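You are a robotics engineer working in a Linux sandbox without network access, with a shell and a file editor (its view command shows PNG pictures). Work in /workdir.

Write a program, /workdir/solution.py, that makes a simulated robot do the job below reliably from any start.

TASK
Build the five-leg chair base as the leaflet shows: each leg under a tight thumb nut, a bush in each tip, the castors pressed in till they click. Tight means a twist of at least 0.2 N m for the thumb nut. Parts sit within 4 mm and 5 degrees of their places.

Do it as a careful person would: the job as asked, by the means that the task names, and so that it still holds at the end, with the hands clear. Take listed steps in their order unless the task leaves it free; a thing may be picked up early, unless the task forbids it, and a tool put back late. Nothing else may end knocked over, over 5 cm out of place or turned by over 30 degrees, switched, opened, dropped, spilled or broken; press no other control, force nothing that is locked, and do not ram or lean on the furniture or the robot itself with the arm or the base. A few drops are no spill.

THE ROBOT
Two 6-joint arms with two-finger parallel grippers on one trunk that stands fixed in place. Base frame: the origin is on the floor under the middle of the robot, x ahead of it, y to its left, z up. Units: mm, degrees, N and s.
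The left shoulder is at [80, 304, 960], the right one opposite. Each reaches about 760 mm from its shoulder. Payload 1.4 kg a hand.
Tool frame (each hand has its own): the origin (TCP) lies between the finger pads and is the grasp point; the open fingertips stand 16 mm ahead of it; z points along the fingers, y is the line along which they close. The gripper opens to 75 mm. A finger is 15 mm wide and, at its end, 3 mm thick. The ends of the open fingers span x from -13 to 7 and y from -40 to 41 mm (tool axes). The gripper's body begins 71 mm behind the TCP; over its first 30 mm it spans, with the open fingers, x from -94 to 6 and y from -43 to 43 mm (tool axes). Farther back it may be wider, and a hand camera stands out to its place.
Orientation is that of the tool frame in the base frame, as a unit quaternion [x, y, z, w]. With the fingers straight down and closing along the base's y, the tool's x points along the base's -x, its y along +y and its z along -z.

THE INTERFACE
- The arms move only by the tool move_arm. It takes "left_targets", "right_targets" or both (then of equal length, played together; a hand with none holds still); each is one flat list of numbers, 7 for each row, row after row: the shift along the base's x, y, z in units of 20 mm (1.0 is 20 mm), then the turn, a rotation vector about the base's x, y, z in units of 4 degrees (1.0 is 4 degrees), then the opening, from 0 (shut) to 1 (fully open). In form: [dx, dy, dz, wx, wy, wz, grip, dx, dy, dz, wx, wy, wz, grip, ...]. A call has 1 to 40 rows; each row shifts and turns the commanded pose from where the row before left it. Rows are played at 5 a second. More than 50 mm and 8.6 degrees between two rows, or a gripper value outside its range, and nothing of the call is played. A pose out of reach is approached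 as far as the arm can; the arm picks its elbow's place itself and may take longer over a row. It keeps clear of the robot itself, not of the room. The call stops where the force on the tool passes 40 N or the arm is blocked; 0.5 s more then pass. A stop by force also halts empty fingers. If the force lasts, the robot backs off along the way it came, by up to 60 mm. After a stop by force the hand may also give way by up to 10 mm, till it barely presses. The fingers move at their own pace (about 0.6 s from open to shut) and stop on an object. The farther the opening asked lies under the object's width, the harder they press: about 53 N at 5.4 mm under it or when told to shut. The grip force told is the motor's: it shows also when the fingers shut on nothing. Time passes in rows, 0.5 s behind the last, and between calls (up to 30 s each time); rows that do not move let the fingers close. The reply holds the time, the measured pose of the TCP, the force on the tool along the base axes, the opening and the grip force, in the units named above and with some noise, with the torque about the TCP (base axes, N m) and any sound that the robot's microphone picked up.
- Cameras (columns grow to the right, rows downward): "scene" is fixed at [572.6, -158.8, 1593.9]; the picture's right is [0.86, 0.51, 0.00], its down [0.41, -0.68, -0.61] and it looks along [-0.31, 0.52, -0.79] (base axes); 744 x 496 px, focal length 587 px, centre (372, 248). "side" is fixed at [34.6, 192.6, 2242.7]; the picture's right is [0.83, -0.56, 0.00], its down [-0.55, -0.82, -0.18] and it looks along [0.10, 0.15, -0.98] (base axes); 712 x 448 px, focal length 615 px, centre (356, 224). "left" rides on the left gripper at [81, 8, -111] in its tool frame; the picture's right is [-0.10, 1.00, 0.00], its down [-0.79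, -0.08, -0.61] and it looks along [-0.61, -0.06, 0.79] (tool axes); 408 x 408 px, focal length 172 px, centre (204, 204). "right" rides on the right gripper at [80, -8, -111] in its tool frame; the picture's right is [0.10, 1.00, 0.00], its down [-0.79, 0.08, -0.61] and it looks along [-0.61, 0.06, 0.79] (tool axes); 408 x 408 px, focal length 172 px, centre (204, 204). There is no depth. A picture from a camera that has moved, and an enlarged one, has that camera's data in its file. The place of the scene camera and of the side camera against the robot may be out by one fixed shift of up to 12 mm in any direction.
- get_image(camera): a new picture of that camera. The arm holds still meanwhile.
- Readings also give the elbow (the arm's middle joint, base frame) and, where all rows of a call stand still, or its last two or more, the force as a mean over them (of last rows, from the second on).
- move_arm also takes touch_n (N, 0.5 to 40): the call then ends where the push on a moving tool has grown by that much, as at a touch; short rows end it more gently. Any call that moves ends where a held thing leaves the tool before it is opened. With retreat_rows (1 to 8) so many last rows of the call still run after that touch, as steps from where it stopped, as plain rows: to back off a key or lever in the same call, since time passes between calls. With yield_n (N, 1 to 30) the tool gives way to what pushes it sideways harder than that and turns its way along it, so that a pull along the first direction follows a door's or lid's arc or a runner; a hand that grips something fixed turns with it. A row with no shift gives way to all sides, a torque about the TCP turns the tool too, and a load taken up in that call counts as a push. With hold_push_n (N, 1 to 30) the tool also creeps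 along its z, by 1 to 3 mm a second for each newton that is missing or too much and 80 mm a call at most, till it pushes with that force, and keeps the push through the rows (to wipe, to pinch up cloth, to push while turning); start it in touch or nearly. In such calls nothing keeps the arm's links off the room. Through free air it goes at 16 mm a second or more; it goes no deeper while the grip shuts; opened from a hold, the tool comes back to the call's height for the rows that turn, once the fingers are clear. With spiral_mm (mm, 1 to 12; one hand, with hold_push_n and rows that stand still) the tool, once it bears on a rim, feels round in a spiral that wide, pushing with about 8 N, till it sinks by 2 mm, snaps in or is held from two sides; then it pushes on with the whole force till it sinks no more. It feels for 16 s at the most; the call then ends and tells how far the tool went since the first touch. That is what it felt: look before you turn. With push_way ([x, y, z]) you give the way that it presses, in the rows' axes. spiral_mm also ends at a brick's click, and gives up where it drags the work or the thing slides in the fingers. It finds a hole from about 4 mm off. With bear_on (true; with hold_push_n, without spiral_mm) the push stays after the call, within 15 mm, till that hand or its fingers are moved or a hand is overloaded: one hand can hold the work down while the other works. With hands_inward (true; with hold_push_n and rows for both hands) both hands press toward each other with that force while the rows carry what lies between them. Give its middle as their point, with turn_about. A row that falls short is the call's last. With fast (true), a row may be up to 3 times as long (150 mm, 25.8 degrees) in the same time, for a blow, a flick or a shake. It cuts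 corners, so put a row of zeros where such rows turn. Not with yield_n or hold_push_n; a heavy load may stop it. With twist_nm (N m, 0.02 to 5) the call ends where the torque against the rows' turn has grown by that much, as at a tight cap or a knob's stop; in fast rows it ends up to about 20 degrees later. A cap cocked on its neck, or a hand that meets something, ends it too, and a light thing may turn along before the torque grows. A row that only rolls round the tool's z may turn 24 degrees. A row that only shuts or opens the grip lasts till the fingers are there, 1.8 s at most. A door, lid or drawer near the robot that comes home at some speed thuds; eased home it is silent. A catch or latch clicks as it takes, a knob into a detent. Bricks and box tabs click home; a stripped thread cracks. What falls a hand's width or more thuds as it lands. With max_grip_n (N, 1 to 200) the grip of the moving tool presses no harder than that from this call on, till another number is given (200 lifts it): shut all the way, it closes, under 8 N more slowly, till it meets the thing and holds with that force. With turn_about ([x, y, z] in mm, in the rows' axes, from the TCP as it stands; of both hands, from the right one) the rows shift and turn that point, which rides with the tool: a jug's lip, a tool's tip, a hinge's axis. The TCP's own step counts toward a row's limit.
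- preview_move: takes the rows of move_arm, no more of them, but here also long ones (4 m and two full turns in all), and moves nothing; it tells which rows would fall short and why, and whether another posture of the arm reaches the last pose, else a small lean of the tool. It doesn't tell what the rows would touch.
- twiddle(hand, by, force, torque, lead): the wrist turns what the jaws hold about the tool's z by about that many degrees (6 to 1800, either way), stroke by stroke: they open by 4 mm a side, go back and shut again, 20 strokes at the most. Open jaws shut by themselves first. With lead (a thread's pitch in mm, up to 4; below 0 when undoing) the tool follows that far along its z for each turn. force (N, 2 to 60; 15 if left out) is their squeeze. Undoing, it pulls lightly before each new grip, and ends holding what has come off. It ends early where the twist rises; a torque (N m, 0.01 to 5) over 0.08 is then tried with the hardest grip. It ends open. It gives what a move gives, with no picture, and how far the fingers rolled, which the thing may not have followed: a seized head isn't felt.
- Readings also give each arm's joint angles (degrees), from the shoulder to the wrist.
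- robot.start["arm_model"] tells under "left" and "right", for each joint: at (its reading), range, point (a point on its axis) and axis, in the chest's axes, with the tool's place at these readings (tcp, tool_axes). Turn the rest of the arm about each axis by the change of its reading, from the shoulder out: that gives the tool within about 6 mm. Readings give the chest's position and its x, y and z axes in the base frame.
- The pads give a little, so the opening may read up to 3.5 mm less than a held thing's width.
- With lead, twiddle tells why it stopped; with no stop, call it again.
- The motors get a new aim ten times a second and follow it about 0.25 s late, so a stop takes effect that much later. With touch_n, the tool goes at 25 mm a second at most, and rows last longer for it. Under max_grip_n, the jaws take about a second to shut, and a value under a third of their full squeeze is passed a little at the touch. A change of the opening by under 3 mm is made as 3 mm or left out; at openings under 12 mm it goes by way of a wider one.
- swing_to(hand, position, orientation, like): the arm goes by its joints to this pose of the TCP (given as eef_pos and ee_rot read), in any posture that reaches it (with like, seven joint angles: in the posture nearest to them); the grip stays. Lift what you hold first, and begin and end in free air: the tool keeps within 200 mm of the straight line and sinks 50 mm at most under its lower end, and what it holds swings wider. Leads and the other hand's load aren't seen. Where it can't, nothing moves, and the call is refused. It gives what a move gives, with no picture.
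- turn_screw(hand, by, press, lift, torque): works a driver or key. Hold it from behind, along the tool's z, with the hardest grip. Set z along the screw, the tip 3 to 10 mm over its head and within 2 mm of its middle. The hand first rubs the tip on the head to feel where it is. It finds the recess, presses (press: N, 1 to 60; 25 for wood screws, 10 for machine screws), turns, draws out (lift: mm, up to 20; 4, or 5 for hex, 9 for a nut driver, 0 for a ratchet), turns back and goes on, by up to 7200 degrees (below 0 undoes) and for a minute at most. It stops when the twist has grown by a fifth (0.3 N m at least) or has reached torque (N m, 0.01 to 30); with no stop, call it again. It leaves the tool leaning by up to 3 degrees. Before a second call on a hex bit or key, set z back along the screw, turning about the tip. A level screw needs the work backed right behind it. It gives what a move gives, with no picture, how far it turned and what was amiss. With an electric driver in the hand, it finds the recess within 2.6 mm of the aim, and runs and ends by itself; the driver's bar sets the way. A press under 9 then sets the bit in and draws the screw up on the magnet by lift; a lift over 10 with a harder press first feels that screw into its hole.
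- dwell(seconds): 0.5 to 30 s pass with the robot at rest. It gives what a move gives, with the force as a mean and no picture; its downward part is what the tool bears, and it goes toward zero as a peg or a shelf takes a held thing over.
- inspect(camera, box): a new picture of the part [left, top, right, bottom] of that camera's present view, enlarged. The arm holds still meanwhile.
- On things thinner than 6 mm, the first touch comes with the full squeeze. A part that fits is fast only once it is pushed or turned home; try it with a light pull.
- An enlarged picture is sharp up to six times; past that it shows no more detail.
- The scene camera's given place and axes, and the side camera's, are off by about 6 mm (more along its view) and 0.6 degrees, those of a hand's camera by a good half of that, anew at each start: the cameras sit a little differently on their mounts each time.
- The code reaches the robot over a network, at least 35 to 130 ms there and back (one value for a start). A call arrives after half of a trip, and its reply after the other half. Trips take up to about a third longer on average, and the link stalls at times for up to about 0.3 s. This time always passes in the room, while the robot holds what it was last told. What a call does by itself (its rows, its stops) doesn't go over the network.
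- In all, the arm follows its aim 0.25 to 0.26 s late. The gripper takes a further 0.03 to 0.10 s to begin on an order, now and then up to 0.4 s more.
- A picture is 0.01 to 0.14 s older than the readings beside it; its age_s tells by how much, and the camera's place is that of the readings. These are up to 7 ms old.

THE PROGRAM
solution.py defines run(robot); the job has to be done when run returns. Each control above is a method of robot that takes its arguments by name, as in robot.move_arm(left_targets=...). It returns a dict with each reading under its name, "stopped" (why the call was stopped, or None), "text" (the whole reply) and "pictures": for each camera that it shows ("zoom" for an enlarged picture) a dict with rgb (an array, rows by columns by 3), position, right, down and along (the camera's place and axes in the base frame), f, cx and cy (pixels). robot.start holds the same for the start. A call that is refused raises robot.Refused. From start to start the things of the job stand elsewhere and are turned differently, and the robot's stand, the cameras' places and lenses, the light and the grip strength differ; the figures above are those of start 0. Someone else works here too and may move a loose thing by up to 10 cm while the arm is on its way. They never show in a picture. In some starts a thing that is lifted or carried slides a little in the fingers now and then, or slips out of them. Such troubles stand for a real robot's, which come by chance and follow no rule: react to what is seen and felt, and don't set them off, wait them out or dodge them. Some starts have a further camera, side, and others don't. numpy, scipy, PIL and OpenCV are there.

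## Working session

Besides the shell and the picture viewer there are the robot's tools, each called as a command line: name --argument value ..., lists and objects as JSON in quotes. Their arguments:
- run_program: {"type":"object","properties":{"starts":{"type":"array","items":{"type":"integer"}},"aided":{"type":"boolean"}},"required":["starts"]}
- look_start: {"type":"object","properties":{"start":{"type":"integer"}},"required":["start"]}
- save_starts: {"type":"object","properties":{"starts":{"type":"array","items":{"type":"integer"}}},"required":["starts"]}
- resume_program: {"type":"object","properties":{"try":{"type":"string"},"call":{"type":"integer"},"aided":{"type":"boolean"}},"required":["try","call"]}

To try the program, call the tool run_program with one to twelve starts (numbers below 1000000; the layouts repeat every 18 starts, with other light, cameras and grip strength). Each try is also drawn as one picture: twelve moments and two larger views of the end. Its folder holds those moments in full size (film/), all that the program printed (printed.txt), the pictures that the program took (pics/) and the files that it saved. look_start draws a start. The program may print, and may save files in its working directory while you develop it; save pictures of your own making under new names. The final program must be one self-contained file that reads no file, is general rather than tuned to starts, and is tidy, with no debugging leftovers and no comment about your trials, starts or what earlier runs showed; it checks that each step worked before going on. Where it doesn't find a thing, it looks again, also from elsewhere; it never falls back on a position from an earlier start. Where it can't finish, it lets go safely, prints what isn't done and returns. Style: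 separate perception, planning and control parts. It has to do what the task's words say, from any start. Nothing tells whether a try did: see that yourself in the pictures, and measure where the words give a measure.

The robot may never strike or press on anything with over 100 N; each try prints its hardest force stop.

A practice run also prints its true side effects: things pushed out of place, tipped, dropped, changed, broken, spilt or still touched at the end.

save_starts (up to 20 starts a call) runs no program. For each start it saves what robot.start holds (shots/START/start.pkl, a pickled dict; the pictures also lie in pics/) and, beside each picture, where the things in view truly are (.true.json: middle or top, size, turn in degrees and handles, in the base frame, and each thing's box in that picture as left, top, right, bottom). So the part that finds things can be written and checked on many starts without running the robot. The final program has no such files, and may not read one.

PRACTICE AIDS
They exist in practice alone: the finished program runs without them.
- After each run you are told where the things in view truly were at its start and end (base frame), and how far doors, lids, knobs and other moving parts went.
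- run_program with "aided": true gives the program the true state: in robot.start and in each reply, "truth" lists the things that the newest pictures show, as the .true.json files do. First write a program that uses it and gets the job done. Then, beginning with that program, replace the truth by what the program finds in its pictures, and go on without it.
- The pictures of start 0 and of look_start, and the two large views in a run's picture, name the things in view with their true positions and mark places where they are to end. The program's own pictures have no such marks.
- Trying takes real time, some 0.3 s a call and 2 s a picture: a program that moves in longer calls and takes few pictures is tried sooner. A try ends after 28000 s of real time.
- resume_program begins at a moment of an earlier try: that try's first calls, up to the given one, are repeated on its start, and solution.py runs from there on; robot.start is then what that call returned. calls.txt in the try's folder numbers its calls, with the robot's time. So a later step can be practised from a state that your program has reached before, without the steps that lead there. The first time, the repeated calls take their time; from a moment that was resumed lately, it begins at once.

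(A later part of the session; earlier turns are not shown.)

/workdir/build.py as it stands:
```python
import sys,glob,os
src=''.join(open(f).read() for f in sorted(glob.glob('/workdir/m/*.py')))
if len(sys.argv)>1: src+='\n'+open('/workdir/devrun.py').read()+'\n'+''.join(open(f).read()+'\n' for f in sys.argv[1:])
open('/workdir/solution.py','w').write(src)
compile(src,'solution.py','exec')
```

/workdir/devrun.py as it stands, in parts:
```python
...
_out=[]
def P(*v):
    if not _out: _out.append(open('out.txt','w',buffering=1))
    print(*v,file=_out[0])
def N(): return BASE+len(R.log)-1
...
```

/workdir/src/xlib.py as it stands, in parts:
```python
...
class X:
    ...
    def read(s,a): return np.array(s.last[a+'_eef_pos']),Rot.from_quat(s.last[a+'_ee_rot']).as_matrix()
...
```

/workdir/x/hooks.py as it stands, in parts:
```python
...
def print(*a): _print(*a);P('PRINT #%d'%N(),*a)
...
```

```bash
cd /workdir && python - <<'E'
s=open('devrun.py').read()
s=s.replace("    print(*v,file=_out[0])","    _out[0].write(' '.join(map(str,v))+'\\n')")
open('devrun.py','w').write(s)
E
python build.py x/hooks.py && cat m/00_head.py m/60_control.py m/70_looking.py
```

```text
"""Builds the five-leg chair base: legs, thumb nuts, bushes, castors.

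Lengths are in mm and angles in degrees. A pose is a 4 x 4 matrix in the base
frame. The file has these parts: geometry, models, perception, planning,
control and the job itself.
"""
import functools
import itertools

import cv2
import numpy as np
from scipy.spatial.transform import Rotation


class Trouble(Exception):
    """A step could not be done as planned."""



# =============================================================================
# Control
# =============================================================================

class Arm:
    """One arm: its readings, its true pose and its moves.

    Friction makes a joint trail its command by LAG, and load by a bias that is
    learnt on the way, so every path is played with that much lead. Steps too small
    for that are made by short kicks of the command.
    """

    LAG = np.array([0.33, 1.3, 0.75, 0.62, 0.57, 0.53])
    KICK_YIELD = np.array([0.6, 0.5, 0.65, 0.35, 0.33, 0.4])
    STIFFNESS = np.array([80.0, 80.0, 80.0, 40.0, 10.0, 10.0])      # N m / rad
    ROW_SHIFT, ROW_TURN, MAX_ROWS = 48.0, 8.3, 40

    def __init__(self, robot, side, picture):
        self.robot, self.side, self.lens = robot, side, Lens(picture)
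        self.take_readings(robot.start)
        self.command, self.grip = forward(side, self.joints), self.width
        self.errors = ArmErrors(side, inverse(self.command) @ stated_camera_pose(picture))
        self.sense, self.correction = np.zeros(6), np.eye(4)
        self.bias = np.array([0.0, -0.3, 0.0, 0.0, 0.0, 0.0])
        self.kick_threshold = np.outer([1.7, 1.7], self.LAG)
        self.load, self.hold = None, None       # the part in the fingers and its pose in the tool frame

    # ---- readings and true poses

    def take_readings(self, reply):
        joints, position, quaternion, force, moment = (
            np.array(reply[f"{self.side}_{name}"], float)
            for name in ("joint angles", "eef_pos", "ee_rot", "contact_force", "moment"))
        joints = np.delete(joints, 2)
        pose = make_pose(position, Rotation.from_quat(quaternion).as_matrix())
        weights = np.array([1.0, 1.0, 1.0, 0.5, 0.5, 0.5])
        slopes = jacobian(self.side, joints) * weights[:, None]
        miss = difference(pose, forward(self.side, joints)) * weights
        self.joints = joints + np.linalg.solve(slopes.T @ slopes + np.eye(6), slopes.T @ miss)
        self.force, self.moment = force, moment
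        self.width, self.squeeze = reply[f"{self.side}_grip_width"], reply[f"{self.side}_finger_force"]

    def tool_at(self, joints):
        return self.correction @ self.errors.links(joints, self.sense)[-1]

    @property
    def tool(self):
        return self.tool_at(self.joints)

    def joints_for(self, tool):
        return within_limits(self.errors.joints_for(inverse(self.correction) @ tool))

    def correct(self, camera):
        """Takes the camera's fitted pose as the truth round about here."""
        self.correction = camera.pose @ inverse(self.tool @ self.errors.mount()) @ self.correction

    def points(self):
        """Points on the hand and on what it holds (tool frame)."""
        load = transform(self.hold, self.load.shape.points[::3]) if self.load else np.zeros((0, 3))
        return np.r_[finger_points(self.width), hand_points(self.side, self.width), load]

    # ---- pictures

    def view(self, picture, camera=None):
        """A view of this arm's camera, in which the hand itself is hidden."""
        view = View(picture, camera or Camera(self.tool @ self.errors.mount()))
        for corners in hand_hulls(self.width):
            view.hide(transform(view.camera.pose @ inverse(self.errors.mount()), corners), 1.0)
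        return view

    def picture(self):
        return self.robot.get_image(camera=self.side)["pictures"][self.side]

    def look(self):
        return self.view(self.picture())

    def look_at(self, point, radius, camera=None):
        """An enlarged view round a point, or None where the camera does not cover it."""
        camera = camera or Camera(self.tool @ self.errors.mount())
        box = self.lens.box_round(transform(inverse(camera.pose), point), radius)
        return box and self.view(self.robot.inspect(camera=self.side, box=box)["pictures"]["zoom"], camera)

    # ---- moves

    def call(self, name, **options):
        reply = getattr(self.robot, name)(**options)
        self.take_readings(reply)
        return reply

    def send(self, commands, grip=None, **options):
        """Plays commanded joint angles, a row for each, and returns the last reply."""
        self.grip = float(np.clip(self.grip if grip is None else grip, 0, FULL_OPENING))
        rows, poses = [], [self.command]
        for goal in forward(self.side, commands):
            step = difference(goal, poses[-1])
            count = int(max(length(step[:3]) / self.ROW_SHIFT, length(step[3:]) / self.ROW_TURN)) + 1
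            rows += [np.r_[step[:3] / 20 / count, step[3:] / 4 / count, self.grip / FULL_OPENING]] * count
            poses.append(goal)
        for first in range(0, len(rows), self.MAX_ROWS):
            targets = np.concatenate(rows[first:first + self.MAX_ROWS]).tolist()
            reply = self.call("move_arm", **{f"{self.side}_targets": targets}, **options)
            if reply["stopped"]:
                self.command = self._command_after_stop(np.array(poses), reply["stopped"])
                return reply
        self.command = poses[-1]
        return reply

    def _command_after_stop(self, poses, reason):
        """A stop leaves the command on the played line, as far along as the tool got, or at the tool."""
        read = forward(self.side, self.joints)
        if "line" not in reason:
            return read
        shares = np.linspace(0, 1, 10)[:, None, None, None]
        poses = (poses[:-1] * (1 - shares) + poses[1:] * shares).reshape(-1, 4, 4)
        misses = difference(poses, read)
        nearest = poses[(length(misses[:, :3]) + length(misses[:, 3:])).argmin()]
        return make_pose(nearest[:3, 3], Rotation.from_matrix(nearest[:3, :3]).as_matrix())

    def anchor(self):
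        """Sets the command anew to where the arm is."""
        goal = forward(self.side, within_limits(self.joints + self.bias))
        self.call("swing_to", hand=self.side, position=goal[:3, 3].tolist(), like=np.insert(self.joints, 2, 0).tolist(),
                  orientation=Rotation.from_matrix(goal[:3, :3]).as_quat().tolist())
        self.command = goal

    def lead(self, force, point=None):
        """How far the joints' commands must run ahead for a point on the tool (base frame) to push so."""
        return np.degrees(np.degrees(jacobian(self.side, self.joints, point)[:3].T @ force) / 1000 / self.STIFFNESS)

    def go(self, path, grip=None, rest=2, force=None, **options):
        """Moves along a path of joint readings; one through free air (with no force) refines the bias."""
        commands, joints, run = [], self.joints, np.zeros(6)
        ahead = self.bias + (0 if force is None else self.lead(force))
        for target in path:
            step, joints = target - joints, target
            self.sense = np.clip(self.sense + step / 0.1, -1, 1)
            run = np.where(run * step < 0, 0, run) + step
            commands.append(target + ahead + self.LAG * np.clip(run / 0.1, -1, 1))
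        self._must(self.send(commands + commands[-1:] * rest, grip, **options))
        if force is None and rest >= 2:
            self.bias = self.bias + 0.4 * (abs(run) > 1.2) * np.clip(joints - self.joints, -0.8, 0.8)

    def _must(self, reply):
        if reply["stopped"]:
            raise Trouble(f"the {self.side} arm stopped: {reply['stopped']}")

    def lift(self, height, step=8.0):
        self.go(self.line(shift(z=height) @ self.tool, step))

    def push(self, goal, force, point=None, step=6.0):
        """One step toward the goal, pushing with that force on whatever is in the way."""
        start = self.tool
        joints = self.joints_for(blend(start, goal, step / max(length(goal[:3, 3] - start[:3, 3]), step)))
        ways = np.sign(joints - self.joints) * (abs(joints - self.joints) > 0.3)
        self.sense = np.where(ways, ways, self.sense)
        return self.send([joints + self.bias + self.LAG * ways + self.lead(force, point)] * 3)

    def set_grip(self, grip, rows=3, **options):
        """Opens or shuts the fingers while the joints are left at ease."""
        return self.send([self.joints + self.bias] * rows, grip, **options)

    def line(self, goal, step=12.0):
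        """Joint readings along the straight line from the tool's true pose to the goal."""
        start = self.tool
        way = difference(goal, start)
        count = int(max(length(way[:3]), 4 * length(way[3:])) / step) + 1
        joints = self.joints_for(np.array([blend(start, goal, k / count) for k in range(count + 1)]))
        sense = np.clip(self.sense + (joints[-1] - joints[0]) / 0.1, -1, 1)
        return joints[1:] + ArmErrors.BACKLASH * sense

    def kick(self, steps):
        """Shifts joints by fractions of a degree, and learns how hard a kick that takes."""
        before, ways, kicked = self.joints, (steps > 0).astype(int), np.flatnonzero(steps)
        ease = before + self.bias
        push = np.sign(steps) * self.kick_threshold[ways, np.arange(6)] + steps / self.KICK_YIELD
        self.send([ease, ease + push, ease])
        moved = self.joints - before
        short = np.sign(steps) * (steps - moved) / self.KICK_YIELD
        self.kick_threshold[ways[kicked], kicked] += 0.5 * np.clip(short, -0.6, 0.6)[kicked]
        self.kick_threshold = np.clip(self.kick_threshold, 0.7 * self.LAG, 4 * self.LAG)
        self.sense = np.clip(self.sense + np.where(steps != 0, moved, 0) / 0.1, -1, 1)

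    def dip_angle(self, point, height):
        """The turn of the shoulder alone that takes a point (tool frame) to that height."""
        angle = 0.0
        for _ in range(3):
            joints = self.joints + angle * np.eye(6)[1]
            place = transform(self.tool_at(joints), point)
            angle += (height - place[2]) / jacobian(self.side, joints, place)[2, 1]
        return angle

    def dip(self, point, height, push=0.0, **options):
        """Lowers or lifts by the shoulder alone, so that the other joints stay exactly put."""
        angle = self.dip_angle(point, height)
        lever = abs(jacobian(self.side, self.joints)[2, 1]) * 0.0573
        lead = np.sign(angle) * self.LAG[1] + push * lever / 1.4
        ease, count = self.joints + self.bias, int(abs(angle) / 0.6) + 1
        turns = np.r_[0, lead * 0.7, lead + np.linspace(0, angle, count + 1)[1:], lead + angle]
        self.sense[1] = np.sign(angle)
        return self.send(ease + turns[:, None] * np.eye(6)[1], **options)

    def trim(self, goal, point, tolerance, yaw_matters=True):
        """Kicks the joints till a dip would take the point (tool frame) to its place at the goal; returns how often."""
        target = transform(goal, point)
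        for kicks in range(10):
            joints = self.joints + self.dip_angle(point, target[2]) * np.eye(6)[1]
            tool = self.tool_at(joints)
            miss = np.r_[target - transform(tool, point), difference(goal, tool)[3:]]
            weights = np.array([1, 1, 10, 0.4, 0.4, 0.6 * yaw_matters + 0.01])
            coarse = length(miss[:2]) > 1.2 or length(miss[3:] * weights[3:]) > 0.6
            if length(miss[:2]) < tolerance and not coarse:
                break
            costs = np.array([0.3, 0.01, 0.6, 0.2, 0.2, 0.3] if coarse else [1e3, 0.01, 1e3, 0.2, 0.2, 1e3])
            slopes = jacobian(self.side, joints, transform(tool, point)) * weights[:, None]
            steps = np.linalg.solve(slopes.T @ slopes + np.diag(costs ** 2), slopes.T @ (miss * weights))
            steps[1] = 0
            self.kick(np.where(abs(steps) > [0.06, 1, 0.15, 0.03, 0.04, 0.15], np.clip(0.85 * steps, -0.8, 0.8), 0))
        return kicks


# =============================================================================
# Control: moving the cameras about and keeping the scene up to date
# =============================================================================

PARKINGS = [{"left": 55, "right": -55}, {"left": 105, "right": -55}, {"left": 5, "right": -100}]
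# Poses from which an arm learns its errors: reach, swing, height, roll, tilt, way of the tilt.
TOUR = [(340, 0, 210, 0, 0, 0), (380, 22, 160, -70, 0, 0), (400, -18, 160, 70, 0, 0), (440, 0, 140, 20, 30, 0),
        (360, 12, 160, -30, 25, -90), (300, -12, 190, 40, 20, 90), (450, 0, 120, -60, 0, 0),
        (560, -8, 170, 0, 35, 0), (330, 0, 120, 0, 0, 0)]
TILE = 300.0


class Workshop:
    """The robot with its arms and cameras, and what it knows of the scene."""

    def __init__(self, robot):
        pictures = robot.start["pictures"]
        self.robot = robot
        self.arms = {side: Arm(robot, side, pictures[side]) for side in MIRROR}
        self.fixed = {name: (Lens(picture), Camera(stated_camera_pose(picture)))
                      for name, picture in pictures.items() if name not in MIRROR}
        self.parking, self.parked, self.scene = PARKINGS[0], set(), None

    # ---- getting about

    def travel(self, arm, tool, grip=None, rest=2):
        """Takes the tool to a pose by a free route, while the other arm keeps out of the way."""
        self.park(*[other for other in self.arms.values() if other is not arm])
        self.parked.discard(arm.side)
        self._drive(arm, tool, grip, rest)

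    def park(self, *arms):
        for arm in arms:
            if arm.side not in self.parked:
                self._drive(arm, hand_pose(arm.side, 240, self.parking[arm.side], 1010, tilt=5), None, 0)
                self.parked.add(arm.side)

    def _drive(self, arm, tool, grip, rest):
        arm.correction = np.eye(4)
        goal = arm.joints_for(tool)
        if self.scene is None:
            path = joint_line(arm.joints, goal)
        else:
            path = plan_route(arm.errors, arm.joints, goal, arm.points(), self.scene.relief())
        arm.go(path, grip, rest)

    # ---- first finding the work

    def fixed_view(self, name, picture=None):
        """A view of a fixed camera in which the arms are hidden."""
        picture = picture or self.robot.get_image(camera=name)["pictures"][name]
        return self.hide_arms(View(picture, self.fixed[name][1]))

    def hide_arms(self, view, but=None):
        for arm in self.arms.values():
            for corners in arm_hulls(arm.errors.links(arm.joints)) * (arm is not but):
                view.hide(corners, 5)
        return view

    def locate(self):
        """Finds the hub, the board and the leaflet, parking the arms elsewhere if they hide them."""
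        for self.parking in PARKINGS:
            self.parked.clear()
            self.park(*self.arms.values())
            views = [self.fixed_view(name) for name in self.fixed]
            found = [(view, *find_hub(view)) for view in views]
            view, hub, fit = max(found, key=lambda entry: entry[2].hits[entry[1]])
            if fit.support() > 0.6 and fit.seen[hub] > 250:
                board, fit = find_board(view, hub)
                if fit.support() > 0.5:
                    break
        else:
            raise Trouble("the hub and its board were not found")
        board.pose = board.pose @ turn_z(180 * (heading(board.pose[:3, 0]) ** 2 > 110 ** 2))
        hub.pose = shift(z=board.position[2] - hub.position[2]) @ hub.pose
        for other in views:
            if other is not view:
                find_camera(other, [board, hub], loosely(15, 1.5) ** 2)
        self.scene = Scene(board, hub, find_leaflet(views, board))

    def calibrate(self, arm, target):
        """Learns an arm's errors from its camera's views of the board and the hub."""
        scene, good = self.scene, 0
        away = target - shoulder(arm.side)
        for number, (reach, swing, height, *turns) in enumerate(TOUR * 2):
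            again = number >= len(TOUR)
            if again and good >= 7:
                break
            lean = np.clip((length(away[:2]) - 450) / 8, 0, 25) * (reach < 500)
            tool = hand_pose(arm.side, reach + 5 * lean, heading(away) + swing, scene.level + height + 40 * again, *turns)
            tool = nudge(np.r_[0, 0, 0, lean * unit(np.cross(away, UP))], tool[:3, 3]) @ tool
            if scene.relief().gap(tool, arm.points(), 30) < 10:
                continue
            self.travel(arm, tool, FULL_OPENING, 3)
            good += self._sight(arm)
        if good < 4:
            raise Trouble(f"the {arm.side} hand's camera does not make out the board")

    def _sight(self, arm):
        picture, errors, hub = arm.picture(), arm.errors, self.scene.hub
        view = View(picture, Camera(errors.mount()))
        fit = Fit([view], [Body("fingers", np.eye(4), finger_shape(arm.width))], {view.camera: loosely(6, 1)})
        if fit.support() > 0.7:
            errors.learn(np.full(6, np.nan), np.zeros(6), view.camera.pose, fit.covariance(view.camera))
        view, bodies, screens = arm.view(picture), [self.scene.board, hub], [self.scene.mount]
        self.hide_arms(view, but=arm)
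        fit = find_camera(view, bodies, errors.camera_covariance(arm.joints, arm.sense), screens)
        if fit.support() < 0.5 or sum(fit.seen.values()) < 80:
            return False
        fit = Fit([view], bodies, {view.camera: loosely(5, 1), hub: sliding(0.5, 0.1)}, (4, 3, 2, 2), screens)
        errors.learn(arm.joints, arm.sense, view.camera.pose, fit.covariance(view.camera))
        return True

    def get_ready(self):
        self.locate()
        scene, (left, right) = self.scene, self.arms.values()
        self.calibrate(left, scene.hub.position)
        scene.mount.pose = left.errors.foot()
        scene.settle()
        right.errors.values[:3] = left.errors.values[:3]
        self.calibrate(right, transform(scene.board.pose, [-60, -290, 0]))

    # ---- finding the parts

    def tiles(self):
        """Middles of squares that cover the board and the table round it, the likeliest first."""
        places = [(x, y, 0) for y in (-170, -450, 320, 80) for x in (180, -110)]
        return list(transform(self.scene.board.pose, places))

    def survey(self, centres, half=TILE / 2, distance=380.0, asides=(-17, 17), thorough=False):
        """Finds the loose parts in squares round the centres, from the fixed cameras and the nearer hand's."""
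        views = []
        self.park(*self.arms.values())
        for centre, (name, (lens, camera)) in itertools.product(centres, self.fixed.items()):
            box = lens.box_round(transform(inverse(camera.pose), centre), 1.36 * half)
            if box:
                views.append(self.fixed_view(name, self.robot.inspect(camera=name, box=box)["pictures"]["zoom"]))
        for centre, aside in itertools.product(centres, asides):
            arm = min(self.arms.values(), key=lambda arm: length(centre - shoulder(arm.side)))
            tool = lookout(arm, centre, distance, aside, self.scene.relief())
            if tool is not None:
                self.travel(arm, tool, FULL_OPENING)
                wide = self.observe(arm)[0][0]
                views.append(arm.look_at(centre, 1.15 * half, wide.camera) or wide)
        for centre in centres:
            find_parts(views, self.scene, centre, half, thorough)
        self.scene.surveyed = True

    # ---- close looks

    def observe(self, arm, free=None, spots=()):
        """Fits the hand's camera and the free bodies to a wide view and to close ones of the spots."""
        scene, free = self.scene, free or {}
        wide = arm.look()
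        views = [wide] + [view for view in (arm.look_at(*spot, wide.camera) for spot in spots) if view]
        freedom = {wide.camera: np.linalg.cholesky(arm.errors.camera_covariance(arm.joints, arm.sense)), **free}
        bodies = list({body: None for body in [scene.board, scene.hub, *free]})
        screens, hub_before = [scene.mount, *scene.bodies()], scene.hub.pose
        if arm.load:
            screens.append(Body(arm.load.kind, arm.tool @ arm.hold))
        fit = Fit([wide], bodies, freedom, screens=screens)
        if spots:
            fit = Fit(views, bodies, freedom, (10, 7, 5, 3, 2, 2), screens)
        scene.carry(scene.hub.pose @ inverse(hub_before), but=bodies)
        arm.correct(wide.camera)
        return views, fit

    def recheck(self, arm, part):
        """Looks at a loose part from close by and notes what is truly there; tells whether it is this part."""
        scene, before = self.scene, part.pose
        free = {part: sliding(4, 0 if stands(part.kind, part.pose) else 5)}
        views, _ = self.observe(arm, free, [(middle(part), SIZES[part.kind] + 12)])
        views = views if part.kind == "leg" else views[-1:]
        scene.loose.remove(part)
        screens = [scene.mount, *scene.bodies()]
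        found = refit(views, part, screens)
        if found.support < 0.7:
            floor = Relief(scene.level - BOARD_THICKNESS).plus([scene.board])
            place = transform(before, [LEG_HOLE, 0, 0] if part.kind == "leg" else MIDDLES[part.kind])
            other = identify(views, np.r_[place[:2], floor.top(place)], floor, screens)
            if other and other.merit > 1.15 * found.merit + 5:
                found = other
        if not believable(found, screens):
            return False
        if found.kind == part.kind:
            part.pose, part.merit, found = found.pose, max(part.merit, found.merit), part
        scene.loose.append(found)
        return found is part

    def measure_hold(self, arm, views, guesses=()):
        """Notes how the part lies in the fingers."""
        part = held_part(views, arm.load.kind, arm.tool, list(guesses) or [arm.hold], self.scene.bodies())
        if part.support < 0.45:
            raise Trouble(f"the {part.kind} does not show in the fingers")
        arm.hold = inverse(arm.tool) @ part.pose

    def load_spot(self, arm):
        return transform(arm.tool @ arm.hold, MIDDLES[arm.load.kind]), SIZES[arm.load.kind] + 8

    def watch_seat(self, arm, kind, place, free=None):
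        """Looks closely at a seat, with what is fitted there, and at the part in the fingers."""
        scene = self.scene
        bearers = [scene.fitted[other, place] for other in BEARERS[kind]]
        spots = [(transform(scene.seat(kind, place), TIPS[kind]) + (ENTRY[kind] + 8) * UP, 30)]
        spots += [self.load_spot(arm)] if arm.load and kind == "castor" else []
        free = {scene.hub: sliding(2, 1), **{body: sliding(1.5, body.kind == "leg") for body in bearers}, **(free or {})}
        views, fit = self.observe(arm, free, spots)
        if arm.load:
            self.measure_hold(arm, views)
        return fit

    def relocate_hub(self, arm):
        """Finds the hub again, near where it is thought to be, from the hand above it."""
        scene, hub = self.scene, self.scene.hub
        x, y, turn = grid(np.arange(-30, 31, 5.0), np.arange(-30, 31, 5.0), np.arange(-35, 36, 1.5))
        poses = shift(x, y) @ hub.pose @ turn_z(turn)
        found, fit = best_of([arm.look()], "hub", poses, sliding(8, 3), 4, scene.bodies()[2:])
        if fit.support() < 0.5:
            raise Trouble("the hub does not show where it should")
        scene.carry(found.pose @ inverse(hub.pose))
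        self.observe(arm, {hub: sliding(3, 2)})
```

```bash
cd /workdir && cat m/75_skills.py m/80_job.py m/45_scene.py
```

```text
# =============================================================================
# Control: handling the parts
# =============================================================================

FULL_GRIP, LIGHT_GRIP = 200, 14     # N
TIGHT = 0.5                         # N m as the motors read it, which leaves room for their friction
PITCH = 1.25
NUT_GRASP = 19.5                    # height of the TCP over the foot of a nut that is being turned


def about_upright(point, angle):
    return nudge(np.array([0, 0, 0, 0, 0, angle]), point)


class Fitter:
    """Picks parts up, puts them down and fits them; each step is checked, and a failed one raises Trouble."""

    def __init__(self, shop):
        self.shop, self.scene = shop, shop.scene

    # ---- loose parts

    def _approach(self, move):
        """Looks at the part from over the move's first tool pose; returns how it lies off the plan, if not by much."""
        arm, part, planned = move.arm, move.part, move.part.pose
        tips = transform(move.tools[0], finger_points(move.opening))[:, 2].min()
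        self.shop.travel(arm, shift(z=part.points()[:, 2].max() - tips + 16) @ move.tools[0], move.opening)
        if not self.shop.recheck(arm, part):
            raise Trouble(f"the {part.kind} is not where it was")
        offset = difference(part.pose, planned)
        return part.pose @ inverse(planned) if length(offset[:3]) < 6 and length(offset[3:]) < 8 else None

    @staticmethod
    def _lower(arm, tool, point):
        """Takes the tool straight down to a pose, with the least error at that point (tool frame)."""
        arm.go(arm.line(shift(z=3) @ tool, 6))
        if transform(arm.tool, point)[2] > transform(tool, point)[2] + 9:
            raise Trouble("the hand met something on its way down")
        arm.trim(tool, point, 1.2)
        arm.dip(point, transform(tool, point)[2])

    def take(self, pick):
        """Picks a part up; False if it lies so differently that the pick must be planned anew."""
        arm, part, motion = pick.arm, pick.part, self._approach(pick)
        if motion is None:
            return False
        self._lower(arm, motion @ pick.tools[0], pick.pinch)
        arm.set_grip(0, max_grip_n=FULL_GRIP)
        if not -5 < arm.width - pick.width < 8:
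            raise Trouble(f"the fingers missed the {part.kind}")
        as_it_lay = inverse(arm.tool) @ part.pose @ pick.twin
        slip = difference(as_it_lay @ inverse(pick.hold) @ shift(*pick.pinch), shift(*pick.pinch))
        squared = nudge(slip * [1, 0, 1, 0, 1, 0], pick.pinch) @ pick.hold
        self.scene.loose.remove(part)
        arm.load, arm.hold = part, squared
        arm.lift(32, 5)
        views, _ = self.shop.observe(arm, spots=[self.shop.load_spot(arm)])
        self.shop.measure_hold(arm, views, [squared, shift(y=-slip[1]) @ as_it_lay])
        return True

    def _let_go(self, arm, lift):
        part, part.pose = arm.load, arm.tool @ arm.hold
        arm.set_grip(0, 2)
        arm.load = None
        arm.set_grip(arm.width + (10 if part in self.scene.fitted.values() else 16))
        arm.lift(lift)

    def put_down(self, arm, pose):
        part = arm.load
        self.shop.travel(arm, shift(z=16) @ pose @ inverse(arm.hold))
        views, _ = self.shop.observe(arm, spots=[self.shop.load_spot(arm)])
        self.shop.measure_hold(arm, views)
        self._lower(arm, pose @ inverse(arm.hold), transform(arm.hold, MIDDLES[part.kind]))
        self.scene.loose.append(part)
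        self._let_go(arm, 40)
        if not self.shop.recheck(arm, part):
            raise Trouble(f"the {part.kind} did not stay where it was put")

    def drag(self, drag):
        """Bears lightly on a part with the shut fingertips and pulls it along."""
        arm, part, motion = drag.arm, drag.part, self._approach(drag)
        if motion is None:
            return
        start = shift(*transform(motion, middle(part)) - middle(part)) @ drag.tools[0]
        way, tip = drag.tools[-1, :3, 3] - drag.tools[0, :3, 3], FINGERTIP * UP
        arm.go(arm.line(shift(z=4) @ start, 5))
        arm.trim(start, tip, 1.5, False)
        arm.dip(tip, transform(start, tip)[2] - 2, push=3)
        arm.go(arm.line(shift(*way) @ arm.tool, 3), force=1.5 * unit(way) - 3 * UP)
        part.pose = shift(*way) @ part.pose
        arm.lift(30)
        if not self.shop.recheck(arm, part):
            raise Trouble(f"the {part.kind} did not follow the fingers")

    # ---- the hub

    def shift_hub(self, arm, way):
        """Slides the hub with its jig by its ring, pulling no harder than it takes."""
        scene, shop = self.scene, self.shop
        shop.travel(arm, shift(z=35) @ hub_grasp(scene, arm), 70)
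        shop.observe(arm, {scene.hub: sliding(3, 1)}, [(scene.hub.position + 45 * UP, 60)])
        self._lower(arm, hub_grasp(scene, arm), 12 * UP)
        arm.set_grip(0, max_grip_n=FULL_GRIP)
        start, force = arm.tool, 8.0
        for _ in range(40):
            rest = start[:3, 3] + way - arm.tool[:3, 3]
            if rest @ unit(way) < 6 or arm.width < 50:
                break
            arm.push(shift(*way) @ start, force * unit(rest * [1, 1, 0]), step=10)
            if length(start[:3, 3] + way - arm.tool[:3, 3]) > length(rest) - 3:
                force = min(force + 3, 32)
        arm.set_grip(0, 2)
        scene.carry(shift(*(arm.tool[:3, 3] - start[:3, 3]) * [1, 1, 0]))
        arm.set_grip(70)
        arm.lift(60)
        shop.relocate_hub(arm)

    # ---- fitting

    def fit(self, arm, place, pose):
        """Brings the part in the fingers home at a place; pose is the one of its twins that suits the hand."""
        scene, part = self.scene, arm.load
        kind, twin = part.kind, inverse(scene.seat(part.kind, place)) @ pose

        def goal(height):
            return shift(z=height) @ scene.seat(kind, place) @ twin @ inverse(arm.hold)

        self.shop.travel(arm, goal(ENTRY[kind] + 16))
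        for aside in (0, 0, 1.3, -1.3, 2.6, -2.6):
            if self._enter(arm, place, goal, aside):
                break
            arm.go(arm.line(goal(ENTRY[kind] + 8), 4))
        else:
            raise Trouble(f"the {kind} does not find its way in")
        if kind == "nut":
            scene.fitted[kind, place], arm.load = part, None
            scene.slack.add(place)
            return self._screw_down(arm, place)
        if not self._sink(arm, place, goal, RELEASE[kind], 3, 9) and kind == "leg":
            raise Trouble("the leg does not sink into its channel")
        if kind == "castor":
            self._press_home(arm, place, goal)
        scene.fitted[kind, place] = part
        self._let_go(arm, 30 + 20 * (kind == "castor"))
        self._verify(arm, kind, place)

    def _height(self, arm, place):
        """How far the tip of the part in the fingers is above where it is to end."""
        kind = arm.load.kind
        return (transform(arm.tool @ arm.hold, TIPS[kind]) - transform(self.scene.seat(kind, place), TIPS[kind]))[2]

    def _enter(self, arm, place, goal, aside):
        """Lines the part up just over its stud or hole, aside along the camera's view, and lowers it in."""
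        kind = arm.load.kind
        for _ in range(5):
            self.shop.watch_seat(arm, kind, place)
            tip = transform(arm.hold, TIPS[kind])
            sight = transform(arm.tool, tip) - (arm.tool @ arm.errors.mount())[:3, 3]
            target = shift(*aside * unit(sight * [1, 1, 0])) @ goal(ENTRY[kind])
            miss = transform(target, tip) - transform(arm.tool, tip)
            if length(miss[:2]) > 6 or not -7.5 < miss[2] < -1.5:
                arm.go(arm.line(shift(z=4) @ target, 4))
            elif arm.trim(target, tip, 0.6, kind == "leg") == 0:
                break
        arm.dip(tip, transform(target, tip)[2] - 3, push=2)
        return self._sink(arm, place, goal, ENTRY[kind] - (2.6 if kind == "nut" else 5.5), 2, 3)

    def _sink(self, arm, place, goal, height, force, steps):
        """Pushes the part gently down to that height over its seat; tells whether it got there."""
        for _ in range(steps):
            if self._height(arm, place) < height + 0.8:
                break
            tip = transform(arm.tool @ arm.hold, TIPS[arm.load.kind])
            arm.push(goal(height - 2), -force * UP, tip if arm.load.kind != "leg" else None)
        return self._height(arm, place) < max(height + 0.8, 3.5)

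    def _press_home(self, arm, place, goal):
        """Presses a castor in ever harder till it clicks."""
        for force in (6, 10, 14, 18, 22, 26, 30, 33, 36):
            reply = arm.push(goal(-1), -force * UP, (arm.tool @ arm.hold)[:3, 3])
            if "heard" in reply["text"] and "snap" in reply["text"]:
                return
            if reply["stopped"]:
                break
        raise Trouble("the castor does not click")

    def _verify(self, arm, kind, place):
        """Checks that a part that was let go sits at its seat; one that sits elsewhere counts as loose again."""
        scene, part = self.scene, self.scene.fitted[kind, place]
        part.pose = scene.seat(kind, place)
        spreads = {"leg": [1, 1, 0.1, 0.1, 0.1, 1.5], "castor": [0.5, 0.5, 3, 1, 1, 5]}.get(kind, [0.5, 0.5, 3, 0, 0, 0])
        fit = self.shop.watch_seat(arm, kind, place, {part: np.diag(spreads)})
        offset = difference(part.pose, scene.seat(kind, place))
        if fit.support(part) < 0.5 or length(offset[:3]) > 3.5:
            del scene.fitted[kind, place]
            scene.loose += [part] if fit.support(part) >= 0.5 else []
            raise Trouble(f"the {kind} does not sit at its place")
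        if kind != "leg":
            part.pose = scene.seat(kind, place)

    # ---- nuts

    def _nut_hand(self, arm, place, height, roll):
        """Tool poses for turning a nut whose foot is at that height over its seat."""
        seat = self.scene.seat("nut", place)[:3, 3]
        return (shift(*seat + (height + NUT_GRASP) * UP) @ turn_z(heading(seat - shoulder(arm.side)) + roll)
                @ FINGERS_DOWN @ shift(-Grasps.PAD_MIDDLE))

    def _regrip(self, arm, place, height, roll, grip):
        arm.set_grip(38, 2)
        now = hand_roll(arm.side, arm.tool)
        rolls = np.linspace(now, roll, int(abs(roll - now) / 8) + 2)[1:]
        arm.go(arm.joints_for(self._nut_hand(arm, place, height, rolls)))
        arm.set_grip(0, max_grip_n=grip)
        if not 20 < arm.width < 30:
            raise Trouble("the fingers missed the nut on its stud")

    def _stroke(self, arm, place, sink=0.0):
        """Turns the nut down as far as the wrist goes, and returns by how much it should have sunk."""
        stud, start = self.scene.seat("nut", place)[:3, 3], arm.tool
        angle = STROKE + hand_roll(arm.side, start)
        travel = angle / 360 * PITCH
        tools = [shift(z=-(travel + sink) * share) @ about_upright(stud, -angle * share) @ start
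                 for share in np.linspace(0, 1, int(abs(angle) / 8) + 2)[1:]]
        arm.go(arm.joints_for(np.array(tools)), force=np.zeros(3))
        return travel

    def _screw_down(self, arm, place, height=8.0):
        """Runs a nut down with a light grip, which slips when it bears, and tightens it with a hard one."""
        nut, twists = self.scene.fitted["nut", place], []
        nut.pose = shift(z=height) @ self.scene.seat("nut", place)
        arm.set_grip(0, max_grip_n=LIGHT_GRIP)
        while height > -1.5:
            height -= self._stroke(arm, place, 2.0 * (not twists))
            twists.append(arm.moment[2])
            if len(twists) > 2 and height < 3.5 and twists[-1] > np.median(twists[:-1]) + 0.09:
                break
            self._regrip(arm, place, max(height, 0), STROKE, LIGHT_GRIP)
        self._tighten(arm, place)
        arm.set_grip(0, 2)
        arm.set_grip(40)
        arm.lift(30)
        self.scene.slack.discard(place)
        self._verify(arm, "nut", place)

    def _tighten(self, arm, place):
        stud = self.scene.seat("nut", place)[:3, 3]
        for _ in range(8):
            self._regrip(arm, place, 0, 30, FULL_GRIP)
            for lead in itertools.chain((3, 5, 7, 8, 9), itertools.repeat(10, 10)):
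                arm.send([arm.joints_for(about_upright(stud, -lead) @ arm.tool) + arm.bias] * 4)
                if arm.moment[2] > TIGHT and lead >= 7:
                    return
                if hand_roll(arm.side, arm.tool) < -60:
                    break
        raise Trouble("the nut does not get tight")

    def resume_nut(self, arm, place):
        """Goes on with a nut that was left slack on its stud."""
        scene, nut = self.scene, self.scene.fitted["nut", place]
        self.shop.travel(arm, self._nut_hand(arm, place, 35, STROKE), 38)
        rated = []
        for height in (0, 3, 6, 9):
            views, _ = self.shop.observe(arm, spots=[(nut.position, 30)]) if not rated else (views, None)
            pose = shift(z=height) @ scene.seat("nut", place)
            rated.append(fit_part(views[-1:], "nut", pose, np.diag([0.5, 0.5, 2, 0, 0, 0]), scene.bodies()))
        found = most_telling(rated)
        if found.support < 0.5:
            scene.slack.discard(place)
            del scene.fitted["nut", place]
            raise Trouble("the nut is not on its stud")
        height = max(found.position[2] - scene.seat("nut", place)[2, 3], 0)
        self._lower(arm, self._nut_hand(arm, place, height, STROKE), 9 * UP)
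        self._screw_down(arm, place, height)


# =============================================================================
# The job
# =============================================================================

class Job:
    """Fits the parts kind by kind, and gets back to a known state after each trouble."""

    MOVES = 30          # at most, for each kind of part

    def __init__(self, robot):
        self.robot, self.shop = robot, Workshop(robot)
        self.arms = list(self.shop.arms.values())
        self.scene = self.fitter = None
        self.failures, self.searches = [], 0

    def do(self):
        shop = self.shop
        shop.get_ready()
        self.scene, self.fitter = shop.scene, Fitter(shop)
        shop.survey(shop.tiles())
        self.place_hub()
        for kind in ORDER:
            self.fit_all(kind)

    def place_hub(self):
        for _ in range(4):
            way = hub_goal(self.scene)
            if way is not None:
                self.attempt(self.fitter.shift_hub, self.shop.arms["left"], way)

    def fit_all(self, kind):
        scene = self.scene
        for _ in range(self.MOVES):
            if kind == "nut" and scene.slack:
                self.attempt(self.fitter.resume_nut, self.shop.arms["left"], min(scene.slack))
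            elif not scene.open_places(kind):
                return
            elif move := choose_move(scene, self.arms, kind, self.failures):
                if not self.attempt(self.carry_out, move):
                    self.failures.append(move.tools[0])
            elif not self.search():
                return

    def carry_out(self, move):
        if isinstance(move, Drag):
            return self.fitter.drag(move)
        origin = move.part.pose @ move.twin
        if self.fitter.take(move):
            move.planner.relief = self.scene.relief()
            place, pose = move.planner.destination(move.arm)
            if place is None:
                self.fitter.put_down(move.arm, origin if pose is None else pose)
            else:
                self.fitter.fit(move.arm, place, pose)

    def search(self):
        """Looks over the whole table again, each time from elsewhere; False when there is no other way to look."""
        ways = [(300.0, (-30, 30)), (240.0, (-35, 0, 35))]
        if self.searches >= len(ways):
            return False
        distance, asides = ways[self.searches]
        self.searches += 1
        self.shop.survey(self.shop.tiles(), TILE / 2, distance, asides, thorough=True)
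        return True

    def attempt(self, step, *arguments):
        try:
            step(*arguments)
            return True
        except (Trouble, self.robot.Refused) as trouble:
            print(f"trouble: {trouble}")
            self.recover()
            return False

    def recover(self):
        """Frees the hands, and looks again round where they were."""
        for arm in self.arms:
            if arm.side in self.shop.parked:
                continue
            place = arm.tool[:3, 3]
            arm.anchor()
            if arm.load and arm.width < 5:
                arm.load = None
            if not arm.load:
                arm.set_grip(arm.width + 12)
            arm.lift(50)
            if arm.load:
                planner = Planner(self.scene, [arm], arm.load.kind, [], True)
                self.fitter.put_down(arm, planner.destination(arm, False)[1])
            self.shop.survey([np.r_[place[:2], self.scene.level]], 130.0, 330.0)

    def finish(self):
        self.shop.park(*self.arms)
        for kind in ORDER:
            lacking = len(PLACES) - sum(key[0] == kind for key in self.scene.fitted)
            if lacking:
                print(f"not done: {lacking} of the five {kind} parts")


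def run(robot):
    job = Job(robot)
    try:
        job.do()
    except (Trouble, robot.Refused) as trouble:
        print(f"gave up: {trouble}")
    job.finish()


# =============================================================================
# Perception: what is known of the work place
# =============================================================================

PLACES = range(5)
BEARERS = {"leg": (), "nut": ("leg",), "bush": ("leg",), "castor": ("leg", "bush")}
# The point of a part that meets the stud or enters the hole first.
TIPS = {"leg": np.array([LEG_HOLE, 0, 0]), "nut": np.zeros(3), "bush": np.zeros(3), "castor": -CASTOR_STEM * UP}


class Scene:
    """The fixtures, the parts that lie about, and those that are fitted (by kind and place)."""

    def __init__(self, board, hub, leaflet):
        self.board, self.hub, self.leaflet = board, hub, leaflet
        self.mount = Body("mount", np.eye(4))
        self.loose, self.fitted = [], {}
        self.slack = set()          # places whose nut is on its stud but not yet tight
        self.surveyed = False
        self.settle()

    @property
    def level(self):
        return self.board.position[2]

    def settle(self):
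        """Maps the things that do not move."""
        self.ground = Relief(self.level - BOARD_THICKNESS).plus(
            [self.board, self.leaflet, self.mount, Body("offside", self.board.pose)])

    def assembly(self):
        return [self.hub, *self.fitted.values()]

    def bodies(self):
        return [self.board, *self.assembly(), *self.loose]

    def relief(self, without=()):
        """The heights of all but the given bodies; before the survey, all lies under a blanket."""
        relief = self.ground.plus([body for body in self.assembly() + self.loose if body not in without])
        if not self.surveyed:
            relief.heights = np.maximum(relief.heights, self.level + 90)
        return relief

    def seat(self, kind, place):
        """The pose in which a part of this kind is to end at that place."""
        spoke = self.hub.pose @ turn_z(72 * place)
        if kind == "leg":
            return spoke @ shift(STUD_RADIUS - LEG_HOLE, 0, CHANNEL_FLOOR)
        if kind == "nut":
            return spoke @ shift(STUD_RADIUS, 0, CHANNEL_FLOOR + LEG_HEIGHT)
        if kind == "bush":
            return self.fitted["leg", place].pose @ shift(LEG_SOCKET, 0, LEG_HEIGHT - BUSH_BODY)
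        return shift(*self.fitted["bush", place].position + BUSH_HEIGHT * UP) @ turn_z(heading(spoke[:3, 0]))

    def open_places(self, kind):
        """The places that lack a part of this kind and have what must be there before it."""
        before = ORDER[:ORDER.index(kind)]
        return [place for place in PLACES if (kind, place) not in self.fitted
                and all((other, place) in self.fitted for other in before)]

    def missing(self, kind):
        """How many parts of this kind are nowhere known."""
        return len(PLACES) - sum(body.kind == kind for body in self.bodies())

    def supply(self, kind):
        """The loose parts of a kind; of too many, the most clearly seen."""
        parts = sorted((part for part in self.loose if part.kind == kind), key=lambda part: -part.merit)
        return parts[:len(parts) + self.missing(kind)]

    def carry(self, motion, but=()):
        """Moves the hub and all that is fitted to it."""
        for body in self.assembly():
            if body not in but:
                body.pose = motion @ body.pose
```

run_program --starts '[2,4]' --aided true

```text
start 2: the program ran to its end; ended at 231 s after 111 calls; force stops 0; side effects: none; picture: runs/031_start2/film.png
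truly, at the start (base frame, mm): base hub middle [490.0, 200.0, 779.0], turned -90.0 degrees; base leg middle [345.0, 544.0, 760.0], turned -90.0 degrees; castor bush middle [303.0, -97.0, 760.0], turned -64.0 degrees; base leg middle [409.0, 544.0, 760.0], turned -90.0 degrees; castor bush middle [442.0, -122.0, 760.0], turned 122.0 degrees; base leg middle [473.0, 544.0, 760.0], turned -90.0 degrees; castor bush middle [483.0, -99.0, 760.0], turned -1.0 degrees; base leg middle [537.0, 544.0, 760.0], turned -90.0 degrees; castor bush middle [721.0, -126.0, 751.0], turned -5.0 degrees; base leg middle [619.0, 524.0, 760.0], turned -79.0 degrees; castor bush middle [659.0, -113.0, 760.0], turned 157.0 degrees; thumb nut middle [343.0, -41.0, 757.0], turned 128.0 degrees; braked castor middle [263.0, -369.0, 762.0], turned 173.0 degrees; thumb nut middle [408.0, -38.0, 757.0], turned -60.0 degrees; braked castor middle [416.0, -180.0, 788.0], turned 0.0 degrees; thumb nut middle [502.0, -26.0, 757.0], turned -1.0 degrees
truly, at the end (base frame, mm): base hub middle [490.0, 200.0, 779.0], turned -90.0 degrees; base leg middle [345.0, 544.0, 760.0], turned -90.0 degrees; castor bush middle [303.0, -97.0, 760.0], turned -64.0 degrees; base leg middle [409.0, 544.0, 760.0], turned -90.0 degrees; castor bush middle [442.0, -122.0, 760.0], turned 122.0 degrees; base leg middle [473.0, 544.0, 760.0], turned -90.0 degrees; castor bush middle [483.0, -99.0, 760.0], turned -1.0 degrees; base leg middle [537.0, 544.0, 760.0], turned -90.0 degrees; castor bush middle [721.0, -126.0, 751.0], turned -5.0 degrees; base leg middle [619.0, 524.0, 760.0], turned -79.0 degrees; castor bush middle [659.0, -113.0, 760.0], turned 157.0 degrees; thumb nut middle [343.0, -41.0, 757.0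], turned 128.0 degrees; braked castor middle [263.0, -369.0, 762.0], turned 173.0 degrees; thumb nut middle [408.0, -38.0, 757.0], turned -60.0 degrees; braked castor middle [416.0, -180.0, 788.0], turned 0.0 degrees; thumb nut middle [502.0, -26.0, 757.0], turned -1.0 degrees
^^^^^^^^^
  File "solution.py", line 2648, in _
    try: old(F,arm,way)
         ~~~^^^^^^^^^^^
  File "solution.py", line 2227, in shift_hub
    self._lower(arm, hub_grasp(scene, arm), 12 * UP)
    ~~~~~~~~~~~^^^^^^^^^^^^^^^^^^^^^^^^^^^^^^^^^^^^^
  File "solution.py", line 2570, in new
    r=old(*a,**k);f(r,*a,**k);return r
TypeError: Fitter._lower() takes 3 positional arguments but 4 were given

start 4: the program ran to its end; ended at 227 s after 111 calls; force stops 0; side effects: none; picture: runs/031_start4/film.png
truly, at the start (base frame, mm): base hub middle [490.0, 200.0, 779.0], turned -90.0 degrees; base leg middle [345.0, 544.0, 760.0], turned -90.0 degrees; castor bush middle [325.0, -110.0, 760.0], turned -90.0 degrees; base leg middle [409.0, 544.0, 760.0], turned -90.0 degrees; castor bush middle [374.0, -96.0, 760.0], turned 12.0 degrees; base leg middle [473.0, 544.0, 760.0], turned -90.0 degrees; castor bush middle [483.0, -130.0, 760.0], turned -59.0 degrees; base leg middle [537.0, 544.0, 760.0], turned -90.0 degrees; castor bush middle [548.0, -25.0, 760.0], turned 98.0 degrees; base leg middle [601.0, 544.0, 760.0], turned -90.0 degrees; castor bush middle [636.0, -29.0, 760.0], turned 71.0 degrees; thumb nut middle [325.0, -50.0, 757.0], turned -90.0 degrees; braked castor middle [340.0, -180.0, 788.0], turned 0.0 degrees; thumb nut middle [379.0, -38.0, 757.0], turned 83.0 degrees; braked castor middle [447.0, -213.0, 777.0], turned 40.0 degrees; thumb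 nut middle [477.0, -50.0, 757.0], turned -90.0 degrees
truly, at the end (base frame, mm): base hub middle [490.0, 200.0, 779.0], turned -90.0 degrees; base leg middle [345.0, 544.0, 760.0], turned -90.0 degrees; castor bush middle [325.0, -110.0, 760.0], turned -90.0 degrees; base leg middle [409.0, 544.0, 760.0], turned -90.0 degrees; castor bush middle [374.0, -96.0, 760.0], turned 12.0 degrees; base leg middle [473.0, 544.0, 760.0], turned -90.0 degrees; castor bush middle [483.0, -130.0, 760.0], turned -59.0 degrees; base leg middle [537.0, 544.0, 760.0], turned -90.0 degrees; castor bush middle [548.0, -25.0, 760.0], turned 98.0 degrees; base leg middle [601.0, 544.0, 760.0], turned -90.0 degrees; castor bush middle [636.0, -29.0, 760.0], turned 71.0 degrees; thumb nut middle [325.0, -50.0, 757.0], turned -90.0 degrees; braked castor middle [340.0, -180.0, 788.0], turned 0.0 degrees; thumb nut middle [379.0, -38.0, 757.0], turned 83.0 degrees; braked castor middle [447.0, -213.0, 777.0], turned 40.0 degrees; thumb nut middle [477.0, -50.0, 757.0], turned -90.0 degrees
^^^^^^^^^
  File "solution.py", line 2648, in _
    try: old(F,arm,way)
         ~~~^^^^^^^^^^^
  File "solution.py", line 2227, in shift_hub
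    self._lower(arm, hub_grasp(scene, arm), 12 * UP)
    ~~~~~~~~~~~^^^^^^^^^^^^^^^^^^^^^^^^^^^^^^^^^^^^^
  File "solution.py", line 2570, in new
    r=old(*a,**k);f(r,*a,**k);return r
TypeError: Fitter._lower() takes 3 positional arguments but 4 were given
```

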